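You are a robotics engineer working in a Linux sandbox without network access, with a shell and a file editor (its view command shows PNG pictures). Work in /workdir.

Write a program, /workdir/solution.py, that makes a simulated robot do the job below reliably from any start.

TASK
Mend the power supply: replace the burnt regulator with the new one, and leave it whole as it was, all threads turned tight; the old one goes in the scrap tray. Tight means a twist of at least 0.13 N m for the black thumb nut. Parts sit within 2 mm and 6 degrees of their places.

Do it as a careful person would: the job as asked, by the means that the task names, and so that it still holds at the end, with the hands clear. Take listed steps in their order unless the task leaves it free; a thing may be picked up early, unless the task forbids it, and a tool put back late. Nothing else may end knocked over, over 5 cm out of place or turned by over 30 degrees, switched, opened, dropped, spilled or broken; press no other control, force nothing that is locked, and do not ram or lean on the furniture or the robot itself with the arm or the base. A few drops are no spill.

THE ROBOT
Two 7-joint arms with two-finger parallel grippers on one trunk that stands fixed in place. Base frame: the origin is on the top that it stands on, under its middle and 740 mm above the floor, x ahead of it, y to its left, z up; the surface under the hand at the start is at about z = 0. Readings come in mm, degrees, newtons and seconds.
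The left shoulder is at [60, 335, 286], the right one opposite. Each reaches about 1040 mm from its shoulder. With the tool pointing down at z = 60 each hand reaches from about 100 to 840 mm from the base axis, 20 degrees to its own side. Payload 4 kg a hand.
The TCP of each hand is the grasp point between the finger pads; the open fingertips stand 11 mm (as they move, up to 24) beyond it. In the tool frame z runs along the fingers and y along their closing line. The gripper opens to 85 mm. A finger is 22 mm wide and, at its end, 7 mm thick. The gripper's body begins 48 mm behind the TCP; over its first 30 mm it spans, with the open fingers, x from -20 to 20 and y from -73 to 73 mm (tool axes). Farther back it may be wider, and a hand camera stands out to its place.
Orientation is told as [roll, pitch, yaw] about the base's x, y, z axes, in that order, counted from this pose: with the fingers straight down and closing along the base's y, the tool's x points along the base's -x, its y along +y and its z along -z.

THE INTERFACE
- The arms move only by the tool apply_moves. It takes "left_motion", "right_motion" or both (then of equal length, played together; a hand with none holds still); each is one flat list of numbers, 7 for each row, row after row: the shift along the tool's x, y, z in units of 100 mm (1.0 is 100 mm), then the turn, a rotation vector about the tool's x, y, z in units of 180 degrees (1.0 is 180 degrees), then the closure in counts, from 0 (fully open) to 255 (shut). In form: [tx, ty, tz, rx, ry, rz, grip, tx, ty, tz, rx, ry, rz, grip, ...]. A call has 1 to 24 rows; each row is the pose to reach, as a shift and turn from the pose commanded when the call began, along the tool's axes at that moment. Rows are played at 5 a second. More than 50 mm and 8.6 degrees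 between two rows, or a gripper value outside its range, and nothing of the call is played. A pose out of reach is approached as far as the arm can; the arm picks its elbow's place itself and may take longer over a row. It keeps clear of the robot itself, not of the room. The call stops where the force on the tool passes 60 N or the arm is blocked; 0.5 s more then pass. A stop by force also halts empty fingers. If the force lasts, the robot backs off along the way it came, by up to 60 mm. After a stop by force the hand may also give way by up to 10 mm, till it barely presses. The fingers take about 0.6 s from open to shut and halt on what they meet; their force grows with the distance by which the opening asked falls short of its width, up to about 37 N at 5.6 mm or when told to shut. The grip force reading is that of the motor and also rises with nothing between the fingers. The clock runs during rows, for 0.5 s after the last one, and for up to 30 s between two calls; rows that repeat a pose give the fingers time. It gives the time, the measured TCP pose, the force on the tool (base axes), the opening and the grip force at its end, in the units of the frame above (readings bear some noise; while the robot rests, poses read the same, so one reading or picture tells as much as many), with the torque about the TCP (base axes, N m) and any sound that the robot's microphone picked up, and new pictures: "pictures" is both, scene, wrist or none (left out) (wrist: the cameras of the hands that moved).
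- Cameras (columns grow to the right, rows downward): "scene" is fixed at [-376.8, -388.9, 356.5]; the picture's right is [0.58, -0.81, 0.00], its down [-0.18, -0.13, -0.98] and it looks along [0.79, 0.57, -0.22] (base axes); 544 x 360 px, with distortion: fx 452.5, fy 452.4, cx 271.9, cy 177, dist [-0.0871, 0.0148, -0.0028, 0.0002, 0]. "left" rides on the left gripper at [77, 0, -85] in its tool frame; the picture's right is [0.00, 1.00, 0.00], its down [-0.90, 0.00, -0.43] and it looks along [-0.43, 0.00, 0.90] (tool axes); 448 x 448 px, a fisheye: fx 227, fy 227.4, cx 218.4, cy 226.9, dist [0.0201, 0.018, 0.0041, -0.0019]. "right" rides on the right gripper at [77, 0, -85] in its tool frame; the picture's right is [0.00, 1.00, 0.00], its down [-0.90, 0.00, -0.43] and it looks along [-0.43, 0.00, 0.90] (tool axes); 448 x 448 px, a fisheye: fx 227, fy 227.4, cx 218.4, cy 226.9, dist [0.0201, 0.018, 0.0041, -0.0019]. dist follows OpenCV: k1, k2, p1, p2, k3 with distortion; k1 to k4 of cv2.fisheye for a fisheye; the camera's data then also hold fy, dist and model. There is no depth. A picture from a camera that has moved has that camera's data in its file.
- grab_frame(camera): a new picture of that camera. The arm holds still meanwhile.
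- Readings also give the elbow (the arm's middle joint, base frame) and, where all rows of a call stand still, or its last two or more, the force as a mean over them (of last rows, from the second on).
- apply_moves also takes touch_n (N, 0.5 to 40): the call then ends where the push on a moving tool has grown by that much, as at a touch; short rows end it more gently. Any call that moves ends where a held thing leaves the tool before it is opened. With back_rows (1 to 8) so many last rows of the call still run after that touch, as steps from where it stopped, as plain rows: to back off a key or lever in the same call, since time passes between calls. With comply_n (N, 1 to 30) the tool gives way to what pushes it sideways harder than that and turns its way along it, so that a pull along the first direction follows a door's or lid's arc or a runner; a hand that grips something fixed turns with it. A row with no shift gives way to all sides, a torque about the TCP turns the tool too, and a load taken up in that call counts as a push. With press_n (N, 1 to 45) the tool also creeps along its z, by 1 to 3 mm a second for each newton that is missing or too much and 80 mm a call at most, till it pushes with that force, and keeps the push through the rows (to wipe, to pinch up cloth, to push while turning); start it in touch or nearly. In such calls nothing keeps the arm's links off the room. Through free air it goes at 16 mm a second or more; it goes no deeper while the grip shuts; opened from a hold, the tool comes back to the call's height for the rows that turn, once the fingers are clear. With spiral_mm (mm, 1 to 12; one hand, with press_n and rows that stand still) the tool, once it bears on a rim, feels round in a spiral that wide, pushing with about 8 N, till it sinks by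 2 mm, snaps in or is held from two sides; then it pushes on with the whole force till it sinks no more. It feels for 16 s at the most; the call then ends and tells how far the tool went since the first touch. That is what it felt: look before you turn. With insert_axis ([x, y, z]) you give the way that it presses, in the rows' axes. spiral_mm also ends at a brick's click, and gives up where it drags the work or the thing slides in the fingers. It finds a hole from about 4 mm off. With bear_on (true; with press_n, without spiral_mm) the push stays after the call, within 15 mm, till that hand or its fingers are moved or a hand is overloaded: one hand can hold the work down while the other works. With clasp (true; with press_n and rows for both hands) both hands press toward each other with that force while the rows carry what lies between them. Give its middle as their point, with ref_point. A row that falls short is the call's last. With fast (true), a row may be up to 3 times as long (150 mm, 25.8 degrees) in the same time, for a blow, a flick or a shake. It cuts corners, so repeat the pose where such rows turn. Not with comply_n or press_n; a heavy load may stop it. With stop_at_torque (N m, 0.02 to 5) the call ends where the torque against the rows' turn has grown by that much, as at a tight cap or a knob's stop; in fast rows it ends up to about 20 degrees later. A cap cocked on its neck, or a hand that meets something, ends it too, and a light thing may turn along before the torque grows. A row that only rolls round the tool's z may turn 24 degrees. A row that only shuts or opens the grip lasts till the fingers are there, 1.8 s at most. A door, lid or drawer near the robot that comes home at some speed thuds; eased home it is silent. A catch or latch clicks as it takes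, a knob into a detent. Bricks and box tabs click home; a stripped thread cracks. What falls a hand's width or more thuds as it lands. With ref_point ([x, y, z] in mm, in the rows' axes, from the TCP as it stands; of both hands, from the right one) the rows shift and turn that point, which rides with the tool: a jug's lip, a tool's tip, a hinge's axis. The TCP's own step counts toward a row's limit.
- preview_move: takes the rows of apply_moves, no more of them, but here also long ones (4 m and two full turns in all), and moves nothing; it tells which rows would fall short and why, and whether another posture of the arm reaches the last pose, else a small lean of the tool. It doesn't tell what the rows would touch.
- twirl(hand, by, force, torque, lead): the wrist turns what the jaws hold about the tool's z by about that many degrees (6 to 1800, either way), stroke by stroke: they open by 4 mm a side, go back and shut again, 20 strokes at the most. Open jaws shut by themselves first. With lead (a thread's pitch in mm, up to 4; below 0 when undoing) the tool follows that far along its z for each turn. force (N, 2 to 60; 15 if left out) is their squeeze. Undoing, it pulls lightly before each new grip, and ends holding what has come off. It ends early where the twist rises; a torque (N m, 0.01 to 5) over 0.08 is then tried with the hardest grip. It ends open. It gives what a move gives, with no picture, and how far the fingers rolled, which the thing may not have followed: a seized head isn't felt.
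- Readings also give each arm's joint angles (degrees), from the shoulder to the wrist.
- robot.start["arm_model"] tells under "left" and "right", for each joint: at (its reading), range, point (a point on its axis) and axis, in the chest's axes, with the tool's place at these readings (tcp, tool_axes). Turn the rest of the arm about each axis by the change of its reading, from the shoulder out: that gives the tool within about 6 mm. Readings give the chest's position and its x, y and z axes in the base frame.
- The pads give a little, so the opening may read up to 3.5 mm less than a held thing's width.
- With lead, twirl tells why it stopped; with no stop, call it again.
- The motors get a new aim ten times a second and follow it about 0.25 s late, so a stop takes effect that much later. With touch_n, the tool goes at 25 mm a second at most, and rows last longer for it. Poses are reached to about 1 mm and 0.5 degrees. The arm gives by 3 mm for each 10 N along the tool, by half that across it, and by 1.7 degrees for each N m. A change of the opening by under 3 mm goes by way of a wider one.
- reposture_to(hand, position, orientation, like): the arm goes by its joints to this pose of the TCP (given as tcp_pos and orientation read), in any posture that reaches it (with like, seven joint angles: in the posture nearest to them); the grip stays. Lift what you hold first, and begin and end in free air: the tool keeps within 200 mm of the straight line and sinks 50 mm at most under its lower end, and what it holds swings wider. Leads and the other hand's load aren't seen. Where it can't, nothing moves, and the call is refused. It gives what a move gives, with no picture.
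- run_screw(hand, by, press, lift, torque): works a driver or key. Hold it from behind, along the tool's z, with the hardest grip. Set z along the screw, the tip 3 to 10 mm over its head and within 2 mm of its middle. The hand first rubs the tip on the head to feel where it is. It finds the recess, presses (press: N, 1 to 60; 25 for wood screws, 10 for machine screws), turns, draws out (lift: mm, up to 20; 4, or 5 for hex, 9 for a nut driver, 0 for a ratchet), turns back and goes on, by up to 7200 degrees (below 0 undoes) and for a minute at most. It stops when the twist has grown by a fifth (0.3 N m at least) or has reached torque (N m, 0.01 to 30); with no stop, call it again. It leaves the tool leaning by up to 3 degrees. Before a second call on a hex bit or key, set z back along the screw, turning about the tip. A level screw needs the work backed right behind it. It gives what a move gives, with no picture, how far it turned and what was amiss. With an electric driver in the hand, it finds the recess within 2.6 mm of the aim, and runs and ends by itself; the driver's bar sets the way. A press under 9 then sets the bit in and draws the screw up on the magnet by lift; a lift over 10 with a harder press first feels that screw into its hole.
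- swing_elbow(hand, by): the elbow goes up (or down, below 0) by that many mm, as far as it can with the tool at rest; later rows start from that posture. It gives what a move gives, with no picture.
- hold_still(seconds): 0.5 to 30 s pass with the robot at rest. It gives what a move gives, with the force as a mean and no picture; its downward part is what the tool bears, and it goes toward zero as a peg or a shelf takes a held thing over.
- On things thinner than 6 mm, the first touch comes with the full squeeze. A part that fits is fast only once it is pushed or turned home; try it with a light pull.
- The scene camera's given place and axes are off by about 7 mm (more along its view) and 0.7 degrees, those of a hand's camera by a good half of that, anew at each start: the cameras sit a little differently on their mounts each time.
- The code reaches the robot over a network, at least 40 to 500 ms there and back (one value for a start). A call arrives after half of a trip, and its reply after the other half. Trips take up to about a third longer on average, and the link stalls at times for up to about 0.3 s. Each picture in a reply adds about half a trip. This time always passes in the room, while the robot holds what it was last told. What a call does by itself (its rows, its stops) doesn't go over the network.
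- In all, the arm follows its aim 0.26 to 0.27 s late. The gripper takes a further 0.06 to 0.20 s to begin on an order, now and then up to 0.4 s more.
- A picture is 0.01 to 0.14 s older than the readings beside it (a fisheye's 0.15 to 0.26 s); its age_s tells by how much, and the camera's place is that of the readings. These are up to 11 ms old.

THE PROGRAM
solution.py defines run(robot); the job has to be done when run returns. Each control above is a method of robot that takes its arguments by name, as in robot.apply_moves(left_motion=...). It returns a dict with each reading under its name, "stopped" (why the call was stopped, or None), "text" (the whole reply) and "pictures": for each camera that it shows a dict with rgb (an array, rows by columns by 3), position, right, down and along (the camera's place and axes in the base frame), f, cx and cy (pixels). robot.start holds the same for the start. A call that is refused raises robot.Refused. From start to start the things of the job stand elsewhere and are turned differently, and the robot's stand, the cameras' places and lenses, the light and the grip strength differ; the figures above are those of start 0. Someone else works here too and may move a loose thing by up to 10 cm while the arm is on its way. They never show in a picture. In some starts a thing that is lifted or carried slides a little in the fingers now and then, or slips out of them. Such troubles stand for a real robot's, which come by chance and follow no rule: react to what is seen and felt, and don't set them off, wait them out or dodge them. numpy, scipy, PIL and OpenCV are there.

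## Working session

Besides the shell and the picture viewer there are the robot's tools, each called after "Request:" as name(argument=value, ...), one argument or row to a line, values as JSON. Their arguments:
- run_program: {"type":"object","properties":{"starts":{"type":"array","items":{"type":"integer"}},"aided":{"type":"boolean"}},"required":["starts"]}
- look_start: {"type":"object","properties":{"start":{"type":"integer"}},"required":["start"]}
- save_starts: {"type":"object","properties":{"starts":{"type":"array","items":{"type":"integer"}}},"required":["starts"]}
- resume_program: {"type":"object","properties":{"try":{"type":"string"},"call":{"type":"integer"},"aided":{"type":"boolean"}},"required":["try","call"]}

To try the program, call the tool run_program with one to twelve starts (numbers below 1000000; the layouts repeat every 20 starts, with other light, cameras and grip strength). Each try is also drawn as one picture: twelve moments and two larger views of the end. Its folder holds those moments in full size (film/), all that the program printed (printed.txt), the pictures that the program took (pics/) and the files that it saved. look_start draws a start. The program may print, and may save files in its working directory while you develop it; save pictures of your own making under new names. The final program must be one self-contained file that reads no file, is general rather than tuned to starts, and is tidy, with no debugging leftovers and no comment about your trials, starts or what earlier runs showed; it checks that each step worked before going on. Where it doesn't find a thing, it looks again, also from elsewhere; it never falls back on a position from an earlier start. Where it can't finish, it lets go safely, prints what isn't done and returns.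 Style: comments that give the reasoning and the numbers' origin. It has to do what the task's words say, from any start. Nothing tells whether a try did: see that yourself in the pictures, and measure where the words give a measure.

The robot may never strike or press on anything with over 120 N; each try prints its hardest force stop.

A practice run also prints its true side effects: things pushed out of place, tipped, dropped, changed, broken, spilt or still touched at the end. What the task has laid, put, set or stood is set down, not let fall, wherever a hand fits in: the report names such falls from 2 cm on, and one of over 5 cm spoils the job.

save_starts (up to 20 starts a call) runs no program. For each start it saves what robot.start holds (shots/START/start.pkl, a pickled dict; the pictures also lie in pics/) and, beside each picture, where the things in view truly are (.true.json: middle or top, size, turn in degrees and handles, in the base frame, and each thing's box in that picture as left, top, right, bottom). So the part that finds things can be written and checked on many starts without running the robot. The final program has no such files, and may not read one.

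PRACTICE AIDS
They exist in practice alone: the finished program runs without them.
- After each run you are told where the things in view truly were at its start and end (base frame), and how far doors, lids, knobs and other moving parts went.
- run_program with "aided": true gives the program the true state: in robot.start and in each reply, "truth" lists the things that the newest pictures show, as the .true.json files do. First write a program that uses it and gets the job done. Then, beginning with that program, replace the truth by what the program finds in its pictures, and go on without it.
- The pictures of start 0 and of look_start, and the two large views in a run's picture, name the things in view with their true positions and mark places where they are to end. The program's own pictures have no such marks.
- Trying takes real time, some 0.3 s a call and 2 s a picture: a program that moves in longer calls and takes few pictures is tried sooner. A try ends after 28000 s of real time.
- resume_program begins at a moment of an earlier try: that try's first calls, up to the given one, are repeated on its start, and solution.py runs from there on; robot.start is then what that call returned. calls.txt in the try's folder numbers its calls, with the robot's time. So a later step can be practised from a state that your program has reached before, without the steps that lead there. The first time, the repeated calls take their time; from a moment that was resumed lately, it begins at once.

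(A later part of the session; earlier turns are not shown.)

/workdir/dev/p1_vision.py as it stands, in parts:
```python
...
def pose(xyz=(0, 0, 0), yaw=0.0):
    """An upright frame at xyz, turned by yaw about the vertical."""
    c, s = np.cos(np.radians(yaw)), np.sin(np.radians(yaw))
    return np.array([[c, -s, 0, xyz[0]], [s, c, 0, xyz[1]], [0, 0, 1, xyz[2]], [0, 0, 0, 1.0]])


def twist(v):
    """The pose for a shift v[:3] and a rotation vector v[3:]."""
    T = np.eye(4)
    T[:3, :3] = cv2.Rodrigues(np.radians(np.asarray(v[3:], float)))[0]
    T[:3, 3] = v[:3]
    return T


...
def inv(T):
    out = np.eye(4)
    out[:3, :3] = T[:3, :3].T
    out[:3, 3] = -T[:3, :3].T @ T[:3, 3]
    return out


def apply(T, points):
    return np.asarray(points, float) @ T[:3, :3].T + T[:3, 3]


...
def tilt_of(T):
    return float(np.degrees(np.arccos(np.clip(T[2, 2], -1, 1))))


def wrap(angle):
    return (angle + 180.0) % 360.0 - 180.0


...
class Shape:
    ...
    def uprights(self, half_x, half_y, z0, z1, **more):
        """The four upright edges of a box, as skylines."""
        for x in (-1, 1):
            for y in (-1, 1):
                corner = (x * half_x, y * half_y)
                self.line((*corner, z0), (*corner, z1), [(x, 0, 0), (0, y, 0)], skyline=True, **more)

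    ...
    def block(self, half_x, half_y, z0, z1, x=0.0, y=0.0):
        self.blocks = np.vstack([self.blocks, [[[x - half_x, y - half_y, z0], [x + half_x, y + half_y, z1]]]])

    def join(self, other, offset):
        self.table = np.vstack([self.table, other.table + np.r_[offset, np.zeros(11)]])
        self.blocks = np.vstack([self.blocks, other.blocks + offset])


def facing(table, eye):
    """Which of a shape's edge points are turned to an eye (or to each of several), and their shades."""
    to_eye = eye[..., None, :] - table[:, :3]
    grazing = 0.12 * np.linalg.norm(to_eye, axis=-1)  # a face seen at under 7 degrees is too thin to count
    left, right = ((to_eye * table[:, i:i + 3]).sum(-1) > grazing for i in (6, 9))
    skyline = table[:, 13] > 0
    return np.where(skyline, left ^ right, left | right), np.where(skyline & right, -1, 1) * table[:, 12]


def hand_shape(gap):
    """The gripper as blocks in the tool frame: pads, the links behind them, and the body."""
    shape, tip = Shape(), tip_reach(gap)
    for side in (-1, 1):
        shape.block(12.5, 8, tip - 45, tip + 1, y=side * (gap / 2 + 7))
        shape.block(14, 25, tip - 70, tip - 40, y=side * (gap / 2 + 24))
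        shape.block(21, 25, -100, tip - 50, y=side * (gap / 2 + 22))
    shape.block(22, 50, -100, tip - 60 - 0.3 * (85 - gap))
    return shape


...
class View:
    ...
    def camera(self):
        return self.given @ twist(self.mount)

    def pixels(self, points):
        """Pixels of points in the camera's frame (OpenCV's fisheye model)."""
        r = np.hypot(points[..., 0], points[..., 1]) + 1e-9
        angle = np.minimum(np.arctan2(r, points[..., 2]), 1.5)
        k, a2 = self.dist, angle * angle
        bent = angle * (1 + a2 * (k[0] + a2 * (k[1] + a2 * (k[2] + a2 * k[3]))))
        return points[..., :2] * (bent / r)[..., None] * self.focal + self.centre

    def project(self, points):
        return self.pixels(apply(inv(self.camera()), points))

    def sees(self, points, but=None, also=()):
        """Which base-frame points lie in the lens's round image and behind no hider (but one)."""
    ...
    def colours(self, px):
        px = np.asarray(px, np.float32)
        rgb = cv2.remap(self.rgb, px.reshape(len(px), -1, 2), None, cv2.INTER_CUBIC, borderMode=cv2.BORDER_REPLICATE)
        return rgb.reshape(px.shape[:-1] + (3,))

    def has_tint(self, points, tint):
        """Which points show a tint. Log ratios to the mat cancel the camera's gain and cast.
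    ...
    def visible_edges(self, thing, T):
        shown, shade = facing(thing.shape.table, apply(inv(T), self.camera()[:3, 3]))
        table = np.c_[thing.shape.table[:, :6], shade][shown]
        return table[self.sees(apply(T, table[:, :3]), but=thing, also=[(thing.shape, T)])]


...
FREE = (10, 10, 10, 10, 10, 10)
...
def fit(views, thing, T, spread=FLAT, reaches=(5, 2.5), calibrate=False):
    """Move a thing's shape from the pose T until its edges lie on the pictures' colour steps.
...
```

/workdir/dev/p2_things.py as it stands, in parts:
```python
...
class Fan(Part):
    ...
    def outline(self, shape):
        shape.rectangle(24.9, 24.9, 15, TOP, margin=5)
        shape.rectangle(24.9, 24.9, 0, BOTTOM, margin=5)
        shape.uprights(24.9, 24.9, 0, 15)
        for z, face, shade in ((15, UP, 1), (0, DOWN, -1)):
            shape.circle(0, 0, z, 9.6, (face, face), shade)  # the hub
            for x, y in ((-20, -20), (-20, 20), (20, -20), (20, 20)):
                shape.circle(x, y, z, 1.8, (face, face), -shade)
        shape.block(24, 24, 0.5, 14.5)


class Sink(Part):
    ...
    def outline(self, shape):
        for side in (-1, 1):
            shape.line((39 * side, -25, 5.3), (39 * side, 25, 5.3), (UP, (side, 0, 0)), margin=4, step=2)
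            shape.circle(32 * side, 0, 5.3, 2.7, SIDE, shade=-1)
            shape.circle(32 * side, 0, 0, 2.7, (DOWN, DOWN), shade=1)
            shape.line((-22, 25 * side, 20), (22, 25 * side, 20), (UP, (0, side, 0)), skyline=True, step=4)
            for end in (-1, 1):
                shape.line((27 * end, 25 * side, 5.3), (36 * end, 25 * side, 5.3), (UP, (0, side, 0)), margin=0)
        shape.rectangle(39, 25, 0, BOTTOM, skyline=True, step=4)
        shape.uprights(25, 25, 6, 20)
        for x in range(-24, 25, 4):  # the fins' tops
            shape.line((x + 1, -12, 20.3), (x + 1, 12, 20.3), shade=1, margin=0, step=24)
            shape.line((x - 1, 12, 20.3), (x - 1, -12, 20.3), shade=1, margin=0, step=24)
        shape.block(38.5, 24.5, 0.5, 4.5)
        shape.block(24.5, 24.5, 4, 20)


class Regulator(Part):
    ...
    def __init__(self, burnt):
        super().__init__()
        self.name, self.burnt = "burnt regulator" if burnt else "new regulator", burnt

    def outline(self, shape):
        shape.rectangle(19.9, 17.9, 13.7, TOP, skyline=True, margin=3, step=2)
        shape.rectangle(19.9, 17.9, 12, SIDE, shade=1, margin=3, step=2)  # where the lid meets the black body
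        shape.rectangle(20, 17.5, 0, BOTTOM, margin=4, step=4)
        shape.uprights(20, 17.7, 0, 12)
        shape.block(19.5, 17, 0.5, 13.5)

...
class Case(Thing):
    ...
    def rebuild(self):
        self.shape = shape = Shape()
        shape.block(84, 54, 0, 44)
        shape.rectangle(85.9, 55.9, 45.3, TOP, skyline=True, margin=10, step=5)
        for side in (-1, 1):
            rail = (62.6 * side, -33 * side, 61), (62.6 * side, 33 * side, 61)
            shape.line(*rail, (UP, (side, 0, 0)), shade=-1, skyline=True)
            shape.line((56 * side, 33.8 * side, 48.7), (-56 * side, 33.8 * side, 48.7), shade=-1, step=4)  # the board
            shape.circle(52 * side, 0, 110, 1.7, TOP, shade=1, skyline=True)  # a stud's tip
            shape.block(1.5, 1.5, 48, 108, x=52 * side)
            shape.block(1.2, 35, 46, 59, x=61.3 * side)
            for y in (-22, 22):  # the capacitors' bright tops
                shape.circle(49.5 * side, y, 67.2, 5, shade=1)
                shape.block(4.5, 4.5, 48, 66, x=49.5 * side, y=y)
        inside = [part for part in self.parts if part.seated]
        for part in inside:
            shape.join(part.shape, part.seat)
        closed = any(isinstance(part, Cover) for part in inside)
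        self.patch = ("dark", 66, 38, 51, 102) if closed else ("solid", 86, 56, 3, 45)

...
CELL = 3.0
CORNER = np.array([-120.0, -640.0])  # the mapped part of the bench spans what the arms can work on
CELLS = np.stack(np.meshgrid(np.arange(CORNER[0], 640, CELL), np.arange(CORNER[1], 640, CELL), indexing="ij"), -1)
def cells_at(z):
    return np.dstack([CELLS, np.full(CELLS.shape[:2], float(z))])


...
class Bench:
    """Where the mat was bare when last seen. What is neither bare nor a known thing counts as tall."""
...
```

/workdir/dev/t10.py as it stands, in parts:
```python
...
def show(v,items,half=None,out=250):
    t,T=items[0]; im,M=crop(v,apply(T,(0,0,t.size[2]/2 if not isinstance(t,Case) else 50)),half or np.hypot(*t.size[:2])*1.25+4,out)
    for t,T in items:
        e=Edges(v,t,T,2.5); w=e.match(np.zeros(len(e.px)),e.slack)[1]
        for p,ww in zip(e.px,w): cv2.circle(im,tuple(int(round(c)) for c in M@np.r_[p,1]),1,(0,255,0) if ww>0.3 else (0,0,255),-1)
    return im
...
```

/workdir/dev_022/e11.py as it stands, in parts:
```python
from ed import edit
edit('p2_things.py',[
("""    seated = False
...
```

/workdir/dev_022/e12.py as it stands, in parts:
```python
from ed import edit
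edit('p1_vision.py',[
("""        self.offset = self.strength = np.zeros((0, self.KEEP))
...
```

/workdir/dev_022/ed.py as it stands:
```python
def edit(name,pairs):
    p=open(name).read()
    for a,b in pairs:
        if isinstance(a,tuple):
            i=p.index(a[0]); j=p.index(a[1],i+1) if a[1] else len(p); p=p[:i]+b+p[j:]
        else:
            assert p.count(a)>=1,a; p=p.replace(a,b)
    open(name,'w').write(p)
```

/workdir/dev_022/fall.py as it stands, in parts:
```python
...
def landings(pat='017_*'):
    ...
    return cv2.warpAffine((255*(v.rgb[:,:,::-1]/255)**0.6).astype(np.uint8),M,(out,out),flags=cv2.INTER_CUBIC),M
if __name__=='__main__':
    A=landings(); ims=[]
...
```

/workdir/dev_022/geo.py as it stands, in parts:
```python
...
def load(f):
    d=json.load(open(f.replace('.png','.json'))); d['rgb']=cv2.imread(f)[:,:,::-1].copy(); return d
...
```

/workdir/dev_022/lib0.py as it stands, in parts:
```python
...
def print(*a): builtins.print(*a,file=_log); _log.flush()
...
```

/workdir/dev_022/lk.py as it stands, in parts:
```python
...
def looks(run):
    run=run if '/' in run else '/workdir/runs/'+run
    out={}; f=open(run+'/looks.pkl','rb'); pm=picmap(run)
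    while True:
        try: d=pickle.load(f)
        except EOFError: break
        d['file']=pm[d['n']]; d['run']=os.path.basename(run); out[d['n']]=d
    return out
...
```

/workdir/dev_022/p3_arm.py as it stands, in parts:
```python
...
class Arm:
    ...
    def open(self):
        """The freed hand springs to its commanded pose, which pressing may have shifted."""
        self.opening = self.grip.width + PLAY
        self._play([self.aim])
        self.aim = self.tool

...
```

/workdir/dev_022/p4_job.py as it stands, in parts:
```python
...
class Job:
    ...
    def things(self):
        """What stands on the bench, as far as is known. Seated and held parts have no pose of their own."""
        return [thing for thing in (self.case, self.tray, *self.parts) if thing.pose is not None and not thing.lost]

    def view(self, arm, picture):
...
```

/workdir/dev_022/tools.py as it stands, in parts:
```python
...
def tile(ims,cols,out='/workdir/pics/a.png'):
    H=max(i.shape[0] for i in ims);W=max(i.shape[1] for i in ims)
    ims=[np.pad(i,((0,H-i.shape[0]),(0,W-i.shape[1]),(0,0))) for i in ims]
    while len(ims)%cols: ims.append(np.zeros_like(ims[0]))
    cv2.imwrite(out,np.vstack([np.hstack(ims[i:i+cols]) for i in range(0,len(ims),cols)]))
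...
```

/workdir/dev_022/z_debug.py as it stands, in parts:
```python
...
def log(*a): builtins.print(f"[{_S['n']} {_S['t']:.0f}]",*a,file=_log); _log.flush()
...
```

View /workdir/pics/a.png

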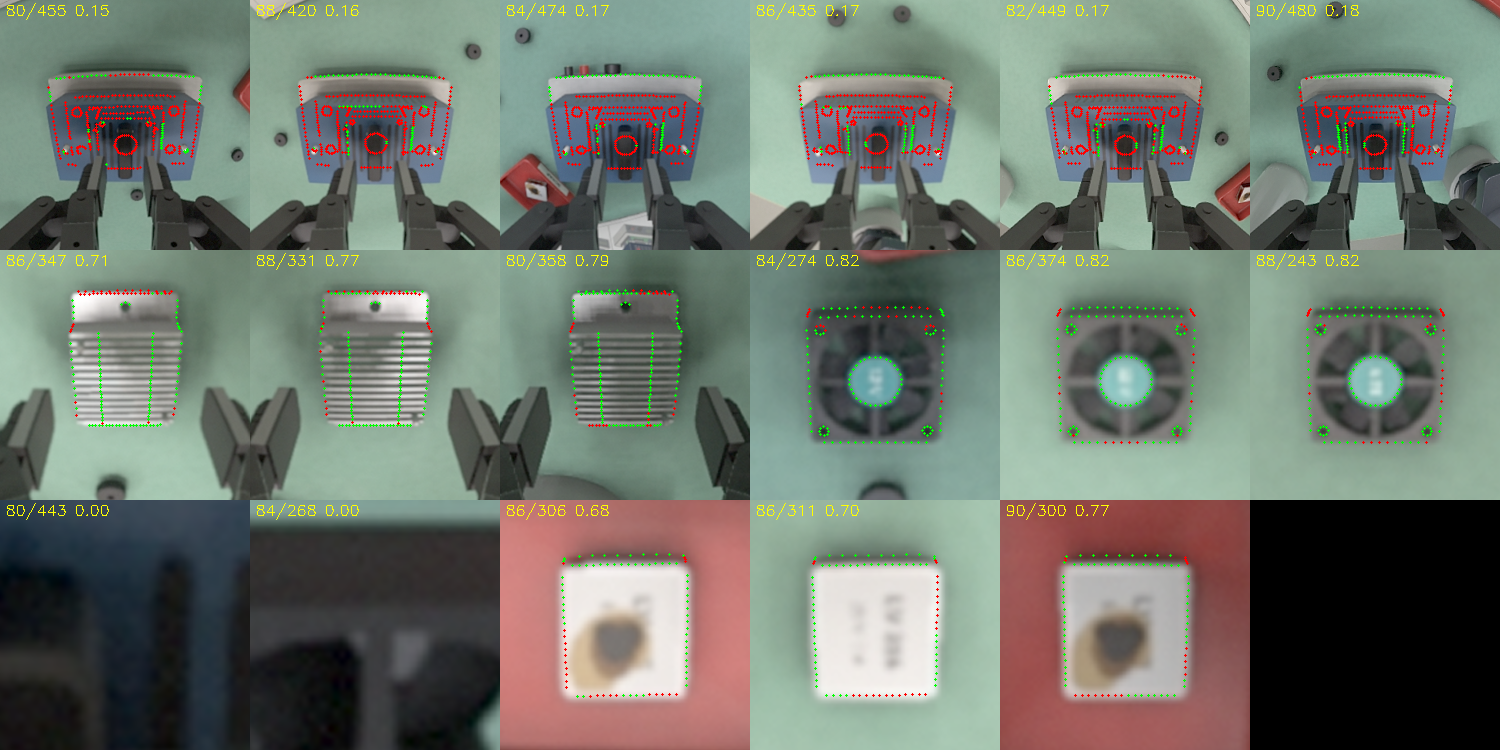

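```bash
cd /workdir/dev; cat > e14.py <<'EOF'
from ed import edit
edit('p1_vision.py',[
(("    to_eye = eye[..., None, :]","def hand_shape"),'''    to_eye = eye[..., None, :] - table[:, :3]
    to_eye /= np.linalg.norm(to_eye, axis=-1, keepdims=True)
    along, left, right = (np.einsum("...ij,ij->...i", to_eye, table[:, i:i + 3]) for i in (3, 6, 9))
    left, right, skyline = left > 0.12, right > 0.12, table[:, 13] > 0  # under 7 degrees, a face is too thin
    shown = np.where(skyline, left ^ right, left | right) & (np.abs(along) < 0.88)  # seen end on, an edge is a dot
    return shown, np.where(skyline & right, -1, 1) * table[:, 12]


'''),
])
edit('p2_things.py',[
("shape.uprights(24.9, 24.9, 0, 15)","shape.uprights(24.2, 24.2, 0, 15)"),
("shape.uprights(20, 17.7, 0, 12)","shape.uprights(19.6, 17.4, 0, 12)"),
])
EOF
python3 e14.py
cat > rum.py <<'EOF'
from fall import *
import time
TINT={'nut':'dark','cover':'dark','fan':'solid','sink':'solid','regulator':'solid'}
def hull(part):
    if isinstance(part,Nut):
        a=np.linspace(0,2*np.pi,16,endpoint=False); return np.array([(r*np.cos(t),r*np.sin(t),z) for r,z in ((11,12),(11,5.2),(5,0)) for t in a])
    b=part.shape.blocks; pts=np.array([[bb[i,0],bb[j,1],bb[k,2]] for bb in b for i in(0,1) for j in(0,1) for k in(0,1)])
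    if isinstance(part,Sink): pts=np.vstack([pts,[(20,20,27.5),(-20,-20,27.5)]])
    return pts+0.5*np.sign(pts-(0,0,1))
def heights(things):
    h=np.zeros(CELLS.shape[:2])
    for t in things:
        local=apply(inv(t.pose),cells_at(0))[...,:2]
        for lo,hi in t.shape.blocks:
            h=np.maximum(h,(hi[2]+t.pose[2,3])*np.all((local>lo[:2]-1.5)&(local<hi[:2]+1.5),-1))
    return h
def cell_of(p): return tuple(np.moveaxis(np.clip(np.round((p[...,:2]-CORNER)/CELL).astype(int),0,np.array(CELLS.shape[:2])-1),-1,0))
def edge_distances(view):
    im=cv2.GaussianBlur(np.log(view.rgb+25),None,0.7)
    gx,gy=(np.int16(500*cv2.Sobel(im,-1,*d)) for d in((1,0),(0,1)))
    edges=cv2.Canny(gx,gy,LO,HI,L2gradient=True)>0
    k=np.hypot(gx,gy).argmax(2)[...,None]; ang=np.degrees(np.arctan2(*[np.take_along_axis(g,k,2)[...,0].astype(float) for g in(gy,gx)]))
    return np.stack([ndimage.distance_transform_edt(~(edges&(np.abs(wrap(2*(ang-a)))<45))) for a in np.arange(0,180,22.5)]).astype(np.float32)
LO,HI=100,200
def rummage(views,part,things,guess,radius=260,N=150000,verbose=False):
    rng=np.random.default_rng(0); t0=time.time()
    mid=np.array([0,0,part.size[2]/2 if not isinstance(part,Sink) else 10]); H=hull(part)-mid; size=np.linalg.norm(H,axis=1).max()
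    height=heights(things); w=2*int(size/CELL)+1
    low,high=ndimage.minimum_filter(height,w),ndimage.maximum_filter(height,w)
    tint=TINT[part.name.split()[-1]]
    table=part.shape.table[rng.permutation(len(part.shape.table))[:120]].astype(np.float32); table[:,:3]-=mid
    def settle(R,c):
        foot=(R[:,2]@H.T).min(1); k=cell_of(c); c[:,2]=np.clip(c[:,2]+foot,low[k],high[k])-foot; return c
    # starts
    M=3*N
    R=[];C=[]
    faces=Rotation.from_rotvec([(0,0,0)]*4+[(180,0,0),(180,0,0),(90,0,0),(-90,0,0),(0,90,0),(0,-90,0)],degrees=True)
    xy=CELLS[np.linalg.norm(CELLS-guess[:2],axis=-1)<radius]
    vox=np.c_[np.repeat(xy,20,0),np.zeros(20*len(xy))]; k=cell_of(vox); vox[:,2]=rng.uniform(low[k]+mid[2],high[k]+size*0.9)
    votes=np.zeros(len(vox)); seen=np.zeros(len(vox))
    for v in views:
        s=v.sees(vox); seen+=s; 
        votes+=s*np.concatenate([v.has_tint(p,tint) for p in np.array_split(vox,len(vox)//30000+1)])
    vox=vox[(votes>=2)&(votes>=0.6*seen)]
    if not len(vox): return []
    p=1/(50**2+((vox[:,:2]-guess[:2])**2).sum(1)); c=vox[rng.choice(len(vox),N,p=p/p.sum())]+rng.uniform(-1.5,1.5,(N,3))
    tilt=rng.normal(size=(N,3))*rng.choice([2,10,30],N)[:,None]
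    R=(Rotation.from_rotvec(tilt,degrees=True)*Rotation.from_euler('z',rng.uniform(0,360,(N,1)),degrees=True)*faces[rng.integers(len(faces),size=N)]).as_matrix()
    c=settle(R,c)
    D=[edge_distances(v) for v in views]
    def score(R,c,maps):
        out=np.zeros(len(c))
        for v,m in zip(views,maps):
            cam=inv(v.camera()); ok=np.flatnonzero(v.sees(c))
            for i in np.array_split(ok,len(ok)//2000+1):
                Rc=(cam[:3,:3]@R[i]).astype(np.float32); tc=apply(cam,c[i]).astype(np.float32)
                shown,_=facing(table,-np.einsum('nji,nj->ni',Rc,tc))
                n,j=np.nonzero(shown)
                pts=(Rc@table[:,:3].T).transpose(0,2,1)[n,j]+tc[n]; al=(Rc@table[:,3:6].T).transpose(0,2,1)[n,j]
                px=v.pixels(pts); d=v.pixels(pts+al)-px
                b=np.round(np.arctan2(d[:,0],-d[:,1])*8/np.pi).astype(int)%8
                x,y=np.clip(np.round(px).astype(int),0,447).T
                out[i]+=np.bincount(n,m[b,y,x],len(i))
        return out
    for blur,keep,rounds in SCHED:
        blur=max(blur*min(1,size/40),1.2)
        maps=[]
        for v,d in zip(views,D):
            s=blur*v.focal[0]/np.linalg.norm(v.camera()[:3,3]-(*guess[:2],50)); E=np.exp(-0.5*(d/s)**2); maps.append(E-0.15-0.8*ndimage.gaussian_filter(E,(0,8+2*s,8+2*s)))
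        s=score(R,c,maps); top=np.argsort(-s)[:keep]; R,c,s=R[top],c[top],s[top]
        for _ in range(rounds):
            step=rng.normal(size=(len(c),6))*blur*rng.uniform(0.2,1,(len(c),1))
            R2=Rotation.from_rotvec(step[:,3:]/size*1.3).as_matrix()@R; c2=settle(R2,c+step[:,:3]); s2=score(R2,c2,maps)
            b=s2>s; R[b],c[b],s[b]=R2[b],c2[b],s2[b]
        if verbose: print(blur,round(time.time()-t0),s.max().round(1),c[s.argmax()].round())
    out=[]
    for i in np.argsort(-s):
        T=np.eye(4); T[:3,:3]=R[i]; T[:3,3]=c[i]-R[i]@mid
        if all(np.linalg.norm(c[i]-c[j])>3 or R[i][:,2]@R[j][:,2]<0.97 for j,_,_ in out): out.append((i,T,s[i]))
        if len(out)==8: break
    return [(T,s) for _,T,s in out]
SCHED=[(5,4000,15),(3.5,1200,25),(2.2,300,40),(1.2,100,40)]
if __name__=='__main__':
    from t10 import show
    A=landings(os.environ.get('PAT','017_*')); ims=[]
    for i in map(int,sys.argv[1:]):
        a=A[i]; jv=[rebuild(d) for d in a['ds']]; job=jv[-1][0]; views=[v for _,v in jv]; part=job.by[a['name']]; t0=time.time()
        res=rummage(views,part,job.things(),part.pose[:3,3]); t1=time.time()-t0
        fits=[(fit(views,part,T,FREE,reaches=(3,2.5)),s) for T,s in res]
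        ctr=lambda T: apply(T,(0,0,part.size[2]/2))
        print(i,a['name'],a['true']['centre'],a['true']['tilt'],f'{t1:.0f}s',' | '.join(f"{s:.0f} {f.score:.2f} e{np.linalg.norm(ctr(f.pose)-a['true']['centre']):.0f} t{tilt_of(f.pose):.0f}" for f,s in fits[:4]),flush=True)
        if fits: ims+=[show(v,[(part,fits[0][0].pose)],out=200) for v in views]; ims+=[0*ims[0]]*(-len(ims)%3)
    tile(ims,9,os.environ.get('OUT','/workdir/pics/a.png'))
EOF
export OMP_NUM_THREADS=1; (OUT=/workdir/pics/b.png python3 rum.py 0 1 2 17 19 26 31 32 6 21 16 > /tmp/r1.txt 2>&1 &) ; python3 rum.py 4 14 20 7 11 30 23 25 12 3 ; sleep 20; cat /tmp/r1.txt
```

```text
4 cover [333.0, 68.0, 36.0] 164 29s 48 0.86 e1 t163 | 42 0.86 e1 t163 | 36 0.52 e16 t17 | 29 0.49 e40 t162
14 cover [386.0, -97.0, 36.0] 180 32s 67 0.82 e2 t179 | 63 0.82 e2 t179 | 58 0.77 e2 t175 | 56 0.51 e16 t1
20 cover [543.0, 222.0, 58.0] 138 37s 31 0.49 e11 t156 | 26 0.33 e20 t168 | 24 0.39 e18 t166 | 24 0.36 e240 t79
7 heat sink [211.0, 156.0, 70.0] 21 33s 70 0.95 e1 t21 | 58 0.95 e1 t21 | 54 0.94 e1 t21 | 49 0.94 e1 t21
11 heat sink [283.0, 120.0, 46.0] 54 34s 42 0.42 e109 t4 | 39 0.43 e110 t7 | 34 0.59 e1 t53 | 34 0.47 e148 t39
30 heat sink [327.0, 190.0, 88.0] 0 30s 47 0.39 e205 t35 | 45 0.29 e193 t15 | 44 0.37 e197 t36 | 44 0.77 e1 t1
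23 heat sink [246.0, 177.0, 14.0] 169 28s 86 0.97 e3 t166 | 67 0.97 e3 t166 | 64 0.97 e3 t166 | 59 0.54 e23 t11
25 burnt regulator [351.0, 244.0, 60.0] 0 28s 83 0.91 e238 t178 | 77 0.59 e2 t143 | 76 0.89 e238 t178 | 73 0.50 e314 t158
12 burnt regulator [242.0, -91.0, 7.0] 0 31s 105 0.89 e4 t178 | 103 0.97 e3 t2 | 103 0.86 e71 t178 | 102 0.81 e71 t178
3 cover [240.0, 138.0, 84.0] 0 30s 43 0.44 e37 t1 | 40 0.42 e35 t2 | 40 0.56 e41 t180 | 39 0.77 e1 t1
0 second nut [280.0, 254.0, 109.0] 0 26s 83 1.00 e199 t7 | 83 0.77 e197 t173 | 82 1.00 e198 t5 | 79 0.80 e196 t165
1 first nut [457.0, 84.0, 11.0] 90 25s 71 0.82 e2 t90 | 67 0.81 e4 t85 | 64 0.83 e2 t91
2 second nut [275.0, 249.0, 109.0] 0 28s 78 0.86 e264 t87 | 75 0.82 e263 t87 | 74 0.80 e267 t174 | 74 0.82 e268 t91
17 first nut [224.0, -42.0, 6.0] 180 31s 70 0.80 e162 t178 | 66 0.97 e159 t1 | 65 0.80 e162 t177 | 60 0.97 e159 t3
19 first nut [383.0, 123.0, 114.0] 90 28s 59 0.60 e67 t157 | 59 0.65 e67 t158 | 58 0.63 e67 t174 | 58 0.59 e68 t145
26 first nut [283.0, -29.0, 112.0] 38 26s 54 0.51 e22 t132 | 53 0.52 e20 t149 | 53 0.55 e22 t131 | 50 0.74 e1 t31
31 first nut [235.0, 94.0, 6.0] 0 27s 58 0.63 e147 t171 | 56 0.69 e1 t2 | 55 0.73 e1 t10 | 55 0.50 e5 t142
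32 second nut [282.0, 160.0, 109.0] 0 25s 69 0.75 e1 t3 | 66 0.74 e1 t2 | 65 0.75 e1 t1
6 fan [105.0, 165.0, 8.0] 180 30s 93 0.96 e2 t180 | 90 0.96 e2 t0 | 85 0.96 e2 t180 | 80 0.96 e2 t0
21 fan [363.0, 140.0, 25.0] 90 31s 53 0.84 e2 t89 | 52 0.77 e2 t89 | 49 0.82 e2 t91 | 47 0.85 e2 t91
16 fan [213.0, 103.0, 94.0] 9 29s 83 0.92 e2 t171 | 78 0.92 e2 t9 | 67 0.92 e2 t171 | 60 0.92 e2 t9
```

```bash
cd /workdir/dev; cat > e15.py <<'EOF'
from ed import edit
edit('p2_things.py',[
("""        shape.block(84, 54, 0, 44)
""","""        shape.block(84, 54, 0, 46.5)
        shape.block(35, 6, 15, 32, x=37, y=-62)  # the knob and the terminals
        shape.block(22, 20, 46, 52)  # the socket
"""),
("""            shape.block(1.5, 1.5, 48, 108, x=52 * side)
""","""            shape.block(1.5, 1.5, 48, 108, x=52 * side)
            shape.block(1.5, 1.5, 48, 73, x=32 * side)  # a post for the heat sink
"""),
("""        shape.uprights(25, 25, 6, 20)
""","""        shape.uprights(25, 25, 6, 20)
"""),
])
EOF
python3 e15.py
cat > rum.py <<'EOF'
from fall import *
import time
TINT={'nut':'dark','cover':'dark','fan':'solid','sink':'solid','regulator':'solid'}
def heights(things):
    h=np.zeros(CELLS.shape[:2])
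    for t in things:
        local=apply(inv(t.pose),cells_at(0))[...,:2]
        for lo,hi in t.shape.blocks:
            h=np.maximum(h,(hi[2]+0.5+t.pose[2,3])*np.all((local>lo[:2]-1.5)&(local<hi[:2]+1.5),-1))
    return h
def cell_of(p): return tuple(np.clip(np.round((p[...,i]-CORNER[i])/CELL).astype(int),0,CELLS.shape[i]-1) for i in (0,1))
def edge_distances(view):
    im=cv2.GaussianBlur(np.log(view.rgb+25),None,0.7)
    gx,gy=(np.int16(500*cv2.Sobel(im,-1,*d)) for d in((1,0),(0,1)))
    edges=cv2.Canny(gx,gy,LO,HI,L2gradient=True)>0
    k=np.hypot(gx,gy).argmax(2)[...,None]; ang=np.degrees(np.arctan2(*[np.take_along_axis(g,k,2)[...,0].astype(float) for g in(gy,gx)]))
    return np.stack([ndimage.distance_transform_edt(~(edges&(np.abs(wrap(2*(ang-a)))<45))) for a in np.arange(0,180,22.5)]).astype(np.float32)
LO,HI=100,200
def rummage(views,part,things,guess,allowed,N=int(os.environ.get('N',100000)),verbose=False):
    rng=np.random.default_rng(0); t0=time.time()
    mid=np.array([0,0,part.size[2]/2]); size=np.linalg.norm(part.size[:2])
    height=heights(things)
    low,high=ndimage.minimum_filter(height,2),ndimage.maximum_filter(height,9)
    tint=TINT[part.name.split()[-1]]
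    table=part.shape.table[rng.permutation(len(part.shape.table))[:120]].astype(np.float32); table[:,:3]-=mid
    def settle(R,c):
        for i in np.array_split(np.arange(len(c)),len(c)//3000+1):
            p=table[:,:3]@R[i].transpose(0,2,1).astype(np.float32); k=cell_of(p+c[i,None].astype(np.float32))
            c[i,2]=np.clip(c[i,2],(low[k]-p[...,2]).max(1)-1,(high[k]-p[...,2]).max(1)+1)
        return c
    faces=Rotation.from_rotvec([(0,0,0)]*4+[(180,0,0),(180,0,0),(90,0,0),(-90,0,0),(0,90,0),(0,-90,0)],degrees=True)
    xy=CELLS[allowed]
    vox=np.c_[np.repeat(xy,8,0),np.zeros(8*len(xy))]; k=cell_of(vox); vox[:,2]=rng.uniform(low[k],high[k]+size)
    votes=np.zeros(len(vox)); seen=np.zeros(len(vox))
    for v in views:
        s=v.sees(vox); seen+=s; 
        votes+=s*np.concatenate([v.has_tint(p,tint) for p in np.array_split(vox,len(vox)//30000+1)])
    vox=vox[(votes>=2)&(votes>=0.7*seen)]
    if not len(vox): return []
    p=1/(50**2+((vox[:,:2]-guess[:2])**2).sum(1)); c=vox[rng.choice(len(vox),N,p=p/p.sum())]+rng.uniform(-1.5,1.5,(N,3))
    tilt=rng.normal(size=(N,3))*rng.choice([2,10,30],N)[:,None]
    R=(Rotation.from_rotvec(tilt,degrees=True)*Rotation.from_euler('z',rng.uniform(0,360,(N,1)),degrees=True)*faces[rng.integers(len(faces),size=N)]).as_matrix()
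    c[:,2]*=rng.random(N)<0.5
    c=settle(R,c)
    D=[edge_distances(v) for v in views]
    def score(R,c,maps):
        out=np.zeros(len(c))
        for v,m in zip(views,maps):
            cam=inv(v.camera()); ok=np.flatnonzero(v.sees(c+(0,0,mid[2])))
            for i in np.array_split(ok,len(ok)//1000+1):
                if not len(i): continue
                Rc=(cam[:3,:3]@R[i]).astype(np.float32); tc=apply(cam,c[i]).astype(np.float32)
                shown,_=facing(table,-np.einsum('nji,nj->ni',Rc,tc))
                n,j=np.nonzero(shown)
                pts=(Rc@table[:,:3].T).transpose(0,2,1)[n,j]+tc[n]; al=(Rc@table[:,3:6].T).transpose(0,2,1)[n,j]
                px=v.pixels(pts); d=v.pixels(pts+al)-px
                b=np.round(np.arctan2(d[:,0],-d[:,1])*8/np.pi).astype(int)%8
                x,y=np.clip(np.round(px).astype(int),0,447).T
                out[i]+=np.bincount(n,m[b,y,x],len(i))+WT*(v.has_tint(c[i],tint)-1.0)
        return out
    for blur,keep,rounds,per in SCHED:
        blur=max(blur*min(1,size/35),1.2)
        maps=[]
        for v,d in zip(views,D):
            s=blur*v.focal[0]/np.linalg.norm(v.camera()[:3,3]-(*guess[:2],50)); E=np.exp(-0.5*(d/s)**2); maps.append(E-0.15-0.8*ndimage.gaussian_filter(E,(0,8+2*s,8+2*s)))
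        s=score(R,c,maps); top=best_apart(R,c,s,per,size)[:keep]; R,c,s=R[top],c[top],s[top]
        for _ in range(rounds):
            step=rng.normal(size=(len(c),6))*blur*rng.uniform(0.2,1,(len(c),1))
            R2=Rotation.from_rotvec(step[:,3:]/size*1.3).as_matrix()@R; c2=settle(R2,c+step[:,:3]); s2=score(R2,c2,maps)
            b=s2>s; R[b],c[b],s[b]=R2[b],c2[b],s2[b]
        if verbose: print(blur,round(time.time()-t0),s.max().round(1),c[s.argmax()].round())
    out=[]
    for i in best_apart(R,c,s,3,size)[:24]:
        T=np.eye(4); T[:3,:3]=R[i]; T[:3,3]=c[i]-R[i]@mid; out.append((T,s[i]))
    return out
def best_apart(R,c,s,per,size):
    order=np.argsort(-s); key=np.round(np.c_[c/(size/8),R[:,:,2]*4][order]/per)
    return order[np.sort(np.unique(key,axis=0,return_index=True)[1])]
WT=8
SCHED=[(5,3000,15,0.5),(3.5,1000,25,0.7),(2.2,300,40,1),(1.2,100,40,1.5)]
def ever_bare(run,n):
    b=Bench(); ever=np.zeros(b.bare.shape,bool)
    for k,d in looks(run).items():
        if k<n and d['tool'][2,3]>135 and (k<30 or k%3==0): job,v=rebuild(d); ever|=job.bench.bare
    return ever
def face_ok(views,part,T):
    if not isinstance(part,(Fan,Regulator)): return 1
    r,tint=(6,'teal') if isinstance(part,Fan) else (15,'pale'); a=np.linspace(0,6.28,16); hits=[]
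    for v in views:
        up=apply(inv(T),v.camera()[:3,3]); up=(up[2]-7)/np.linalg.norm(up)
        if abs(up)<0.3: continue
        p=apply(T,np.c_[r*np.cos(a),r*np.sin(a),0*a+part.size[2]*(up>0)]); p=p[v.sees(p)]
        if not len(p): continue
        if tint=='teal':
            ratio=np.log((v.colours(v.project(p))+6)/(v.mat+6)); h=ratio[:,0]-ratio[:,1]<0.15
        else: h=v.has_tint(p,tint)
        hits+=list(h==(up>0))
    return np.mean(hits) if hits else 1
if __name__=='__main__':
    from t10 import show
    A=landings(os.environ.get('PAT','017_*')); ims=[]
    for i in map(int,sys.argv[1:]):
        a=A[i]; jv=[rebuild(d) for d in a['ds']]; job=jv[-1][0]; views=[v for _,v in jv]; part=job.by[a['name']]
        allowed=ndimage.binary_dilation(ndimage.binary_opening(ever_bare(a['run'],a['ds'][0]['n']),iterations=2)|(heights(job.things())>0),iterations=6); t0=time.time()
        res=rummage(views,part,job.things(),part.pose[:3,3],allowed); t1=time.time()-t0
        flip=pose((0,0,part.size[2]))@twist((0,0,0,180,0,0))
        res=[(T if face_ok(views,part,T)>=0.5 else T@flip,s) for T,s in res]
        fits=[(fit(views,part,T,(3,3,3,10,10,10),reaches=(3,2.5)),s,k) for k,(T,s) in enumerate(res)]
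        fits=[(f,s,k,sum(len(v.visible_edges(part,f.pose)) for v in views),face_ok(views,part,f.pose)) for f,s,k in fits]
        fits.sort(key=lambda r:-r[0].score*min(1,r[4]+0.2))
        ctr=lambda T: apply(T,(0,0,part.size[2]/2))
        print(i,a['name'][-5:],a['true']['centre'][2],a['true']['tilt'],f'{t1:.0f}s',' | '.join(f"#{k} {s:.0f} {f.score:.2f} n{n} f{fo:.1f} e{np.linalg.norm(ctr(f.pose)-a['true']['centre']):.0f} t{tilt_of(f.pose):.0f}" for f,s,k,n,fo in fits[:3]),
              'WRONG',next((f"{f.score:.2f} n{n} f{fo:.1f}" for f,s,k,n,fo in fits if np.linalg.norm(ctr(f.pose)-a['true']['centre'])>5 or abs(tilt_of(f.pose)-a['true']['tilt'])>25),''),flush=True)
        if fits: ims+=[show(v,[(part,fits[0][0].pose)],out=200) for v in views]; ims+=[0*ims[0]]*(-len(ims)%3)
    tile(ims,9,os.environ.get('OUT','/workdir/pics/a.png'))
EOF
export OMP_NUM_THREADS=1; (OUT=/workdir/pics/b.png python3 rum.py 0 1 2 17 19 26 31 32 6 21 16 > /tmp/r1.txt 2>&1 &) ; python3 rum.py 4 14 20 7 11 30 23 25 12 3 ; sleep 20; cat /tmp/r1.txt
```

```text
4 cover 36.0 164 25s #0 47 0.86 n401 f1.0 e1 t162 | #2 32 0.85 n401 f1.0 e0 t162 | #3 26 0.64 n373 f1.0 e3 t166 WRONG 0.52 n669 f1.0
14 cover 36.0 180 30s #0 71 0.83 n357 f1.0 e2 t179 | #2 36 0.77 n357 f1.0 e2 t179 | #4 29 0.55 n366 f1.0 e17 t174 WRONG 0.55 n366 f1.0
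20 cover 58.0 138 24s #0 44 0.77 n392 f1.0 e1 t136 | #1 40 0.46 n651 f1.0 e17 t44 | #4 21 0.45 n354 f1.0 e15 t159 WRONG 0.46 n651 f1.0
7  sink 70.0 21 24s #1 46 0.95 n446 f1.0 e1 t21 | #0 67 0.94 n447 f1.0 e1 t21 | #4 35 0.70 n439 f1.0 e3 t19 WRONG 0.61 n428 f1.0
11  sink 46.0 54 23s #1 36 0.59 n414 f1.0 e1 t53 | #23 24 0.47 n90 f1.0 e313 t87 | #10 27 0.45 n193 f1.0 e88 t100 WRONG 0.47 n90 f1.0
30  sink 88.0 0 26s #0 51 0.80 n420 f1.0 e1 t1 | #12 32 0.74 n421 f1.0 e2 t1 | #10 32 0.65 n240 f1.0 e22 t177 WRONG 0.65 n240 f1.0
23  sink 14.0 169 29s #0 82 0.97 n262 f1.0 e3 t166 | #2 48 0.87 n262 f1.0 e4 t166 | #3 43 0.86 n262 f1.0 e4 t166 WRONG 0.67 n249 f1.0
25 lator 60.0 0 30s #5 70 0.98 n226 f1.0 e2 t2 | #0 79 0.96 n235 f1.0 e2 t1 | #4 70 0.96 n234 f1.0 e2 t1 WRONG 0.88 n178 f1.0
12 lator 7.0 0 27s #13 65 0.98 n233 f1.0 e3 t4 | #1 98 0.97 n233 f1.0 e3 t2 | #21 59 0.95 n263 f1.0 e71 t3 WRONG 0.95 n263 f1.0
3 cover 84.0 0 27s #0 105 0.92 n685 f1.0 e1 t0 | #2 23 0.55 n650 f1.0 e4 t7 | #12 7 0.45 n125 f1.0 e317 t40 WRONG 0.45 n125 f1.0
0 d nut 109.0 0 22s #3 54 1.00 n141 f1.0 e196 t9 | #4 51 0.95 n141 f1.0 e196 t11 | #13 45 0.90 n141 f1.0 e195 t16 WRONG 1.00 n141 f1.0
1 t nut 11.0 90 30s #0 69 0.85 n111 f1.0 e2 t90 | #3 60 0.85 n117 f1.0 e2 t92 | #2 61 0.81 n108 f1.0 e3 t93 WRONG 0.62 n112 f1.0
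2 d nut 109.0 0 24s #0 70 0.81 n135 f1.0 e264 t172 | #1 63 0.78 n136 f1.0 e263 t173 | #4 60 0.75 n136 f1.0 e264 t155 WRONG 0.81 n135 f1.0
17 t nut 6.0 180 21s #15 30 0.96 n131 f1.0 e159 t5 | #9 32 0.91 n130 f1.0 e159 t4 | #4 36 0.79 n141 f1.0 e160 t128 WRONG 0.96 n131 f1.0
19 t nut 114.0 90 22s #6 29 0.77 n105 f1.0 e2 t109 | #9 28 0.73 n104 f1.0 e2 t109 | #12 27 0.73 n107 f1.0 e3 t111 WRONG 0.65 n133 f1.0
26 t nut 112.0 38 22s #2 42 0.78 n141 f1.0 e1 t31 | #5 40 0.77 n141 f1.0 e1 t31 | #1 47 0.76 n141 f1.0 e1 t31 WRONG 0.70 n135 f1.0
31 t nut 6.0 0 23s #4 53 0.74 n129 f1.0 e0 t16 | #21 46 0.74 n129 f1.0 e1 t20 | #0 56 0.74 n124 f1.0 e1 t8 WRONG 0.71 n128 f1.0
32 d nut 109.0 0 29s #4 53 0.76 n133 f1.0 e1 t7 | #0 67 0.74 n129 f1.0 e1 t2 | #15 47 0.73 n133 f1.0 e1 t9 WRONG 0.67 n113 f1.0
6 fan 8.0 180 32s #0 96 0.96 n382 f1.0 e2 t180 | #1 91 0.96 n382 f1.0 e2 t180 | #5 53 0.96 n382 f1.0 e2 t179 WRONG 0.58 n412 f1.0
21 fan 25.0 90 26s #20 27 0.89 n178 f1.0 e11 t67 | #0 53 0.86 n228 f1.0 e3 t88 | #3 48 0.85 n228 f1.0 e2 t91 WRONG 0.89 n178 f1.0
16 fan 94.0 9 29s #2 38 0.93 n405 f1.0 e2 t9 | #0 79 0.92 n406 f1.0 e2 t9 | #1 73 0.92 n406 f1.0 e2 t9 WRONG 0.73 n206 f1.0
```

```bash
cd /workdir/dev; python3 - <<'EOF'
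import pickle,numpy as np
s=pickle.load(open('/workdir/shots/0/start.pkl','rb'))
m=s['arm_model']['right']; 
for k,v in m.items(): print(k,v if not isinstance(v,list) or not isinstance(v[0],dict) else '\n'+'\n'.join(map(str,v)))
EOF
ls ../runs/022_start80/film | head -20; python3 -c "
import cv2,numpy as np,glob
f=sorted(glob.glob('/workdir/runs/022_start80/film/*.png')); a=[cv2.imread(x) for x in f]; print([x.shape for x in a][:3]); cv2.imwrite('/workdir/pics/a.png',np.hstack([cv2.resize(a[i],None,fx=1.3,fy=1.3) for i in (4,6)]))"
```

```text
at [41.86, 19.22, -2.97, 87.02, 1.02, 73.78, 135.04]
range [[-175.0, 175.0], [-126.0, 126.0], [-175.0, 175.0], [2.0, 145.0], [-175.0, 175.0], [-117.0, 117.0], [-175.0, 175.0]]
point [[60.0, -330.0, -128.3], [63.6, -334.0, 0.0], [119.4, -292.5, 198.7], [166.5, -241.8, 397.4], [303.7, -95.8, 339.4], [375.5, -23.8, 309.8], [375.4, -23.7, 142.3]]
axis [[0.0, 0.0, 1.0], [-0.6674, 0.7447, 0.0], [-0.2452, -0.2197, -0.9443], [-0.7029, 0.7111, 0.017], [-0.6795, -0.6784, 0.2792], [-0.7065, 0.7077, 0.0], [-0.0001, 0.0, 1.0]]
slides [False, False, False, False, False, False, False]
tcp [375.4, -23.7, 0.3]
tool_axes [[-1.0, 0.0001, -0.0001], [0.0001, 1.0, 0.0], [0.0001, 0.0, -1.0]]
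00_0s.png
01_43s.png
02_73s.png
03_121s.png
04_172s.png
05_246s.png
06_310s.png
07_429s.png
08_592s.png
09_769s.png
10_858s.png
11_1002s.png
[(400, 640, 3), (400, 640, 3), (400, 640, 3)]
```

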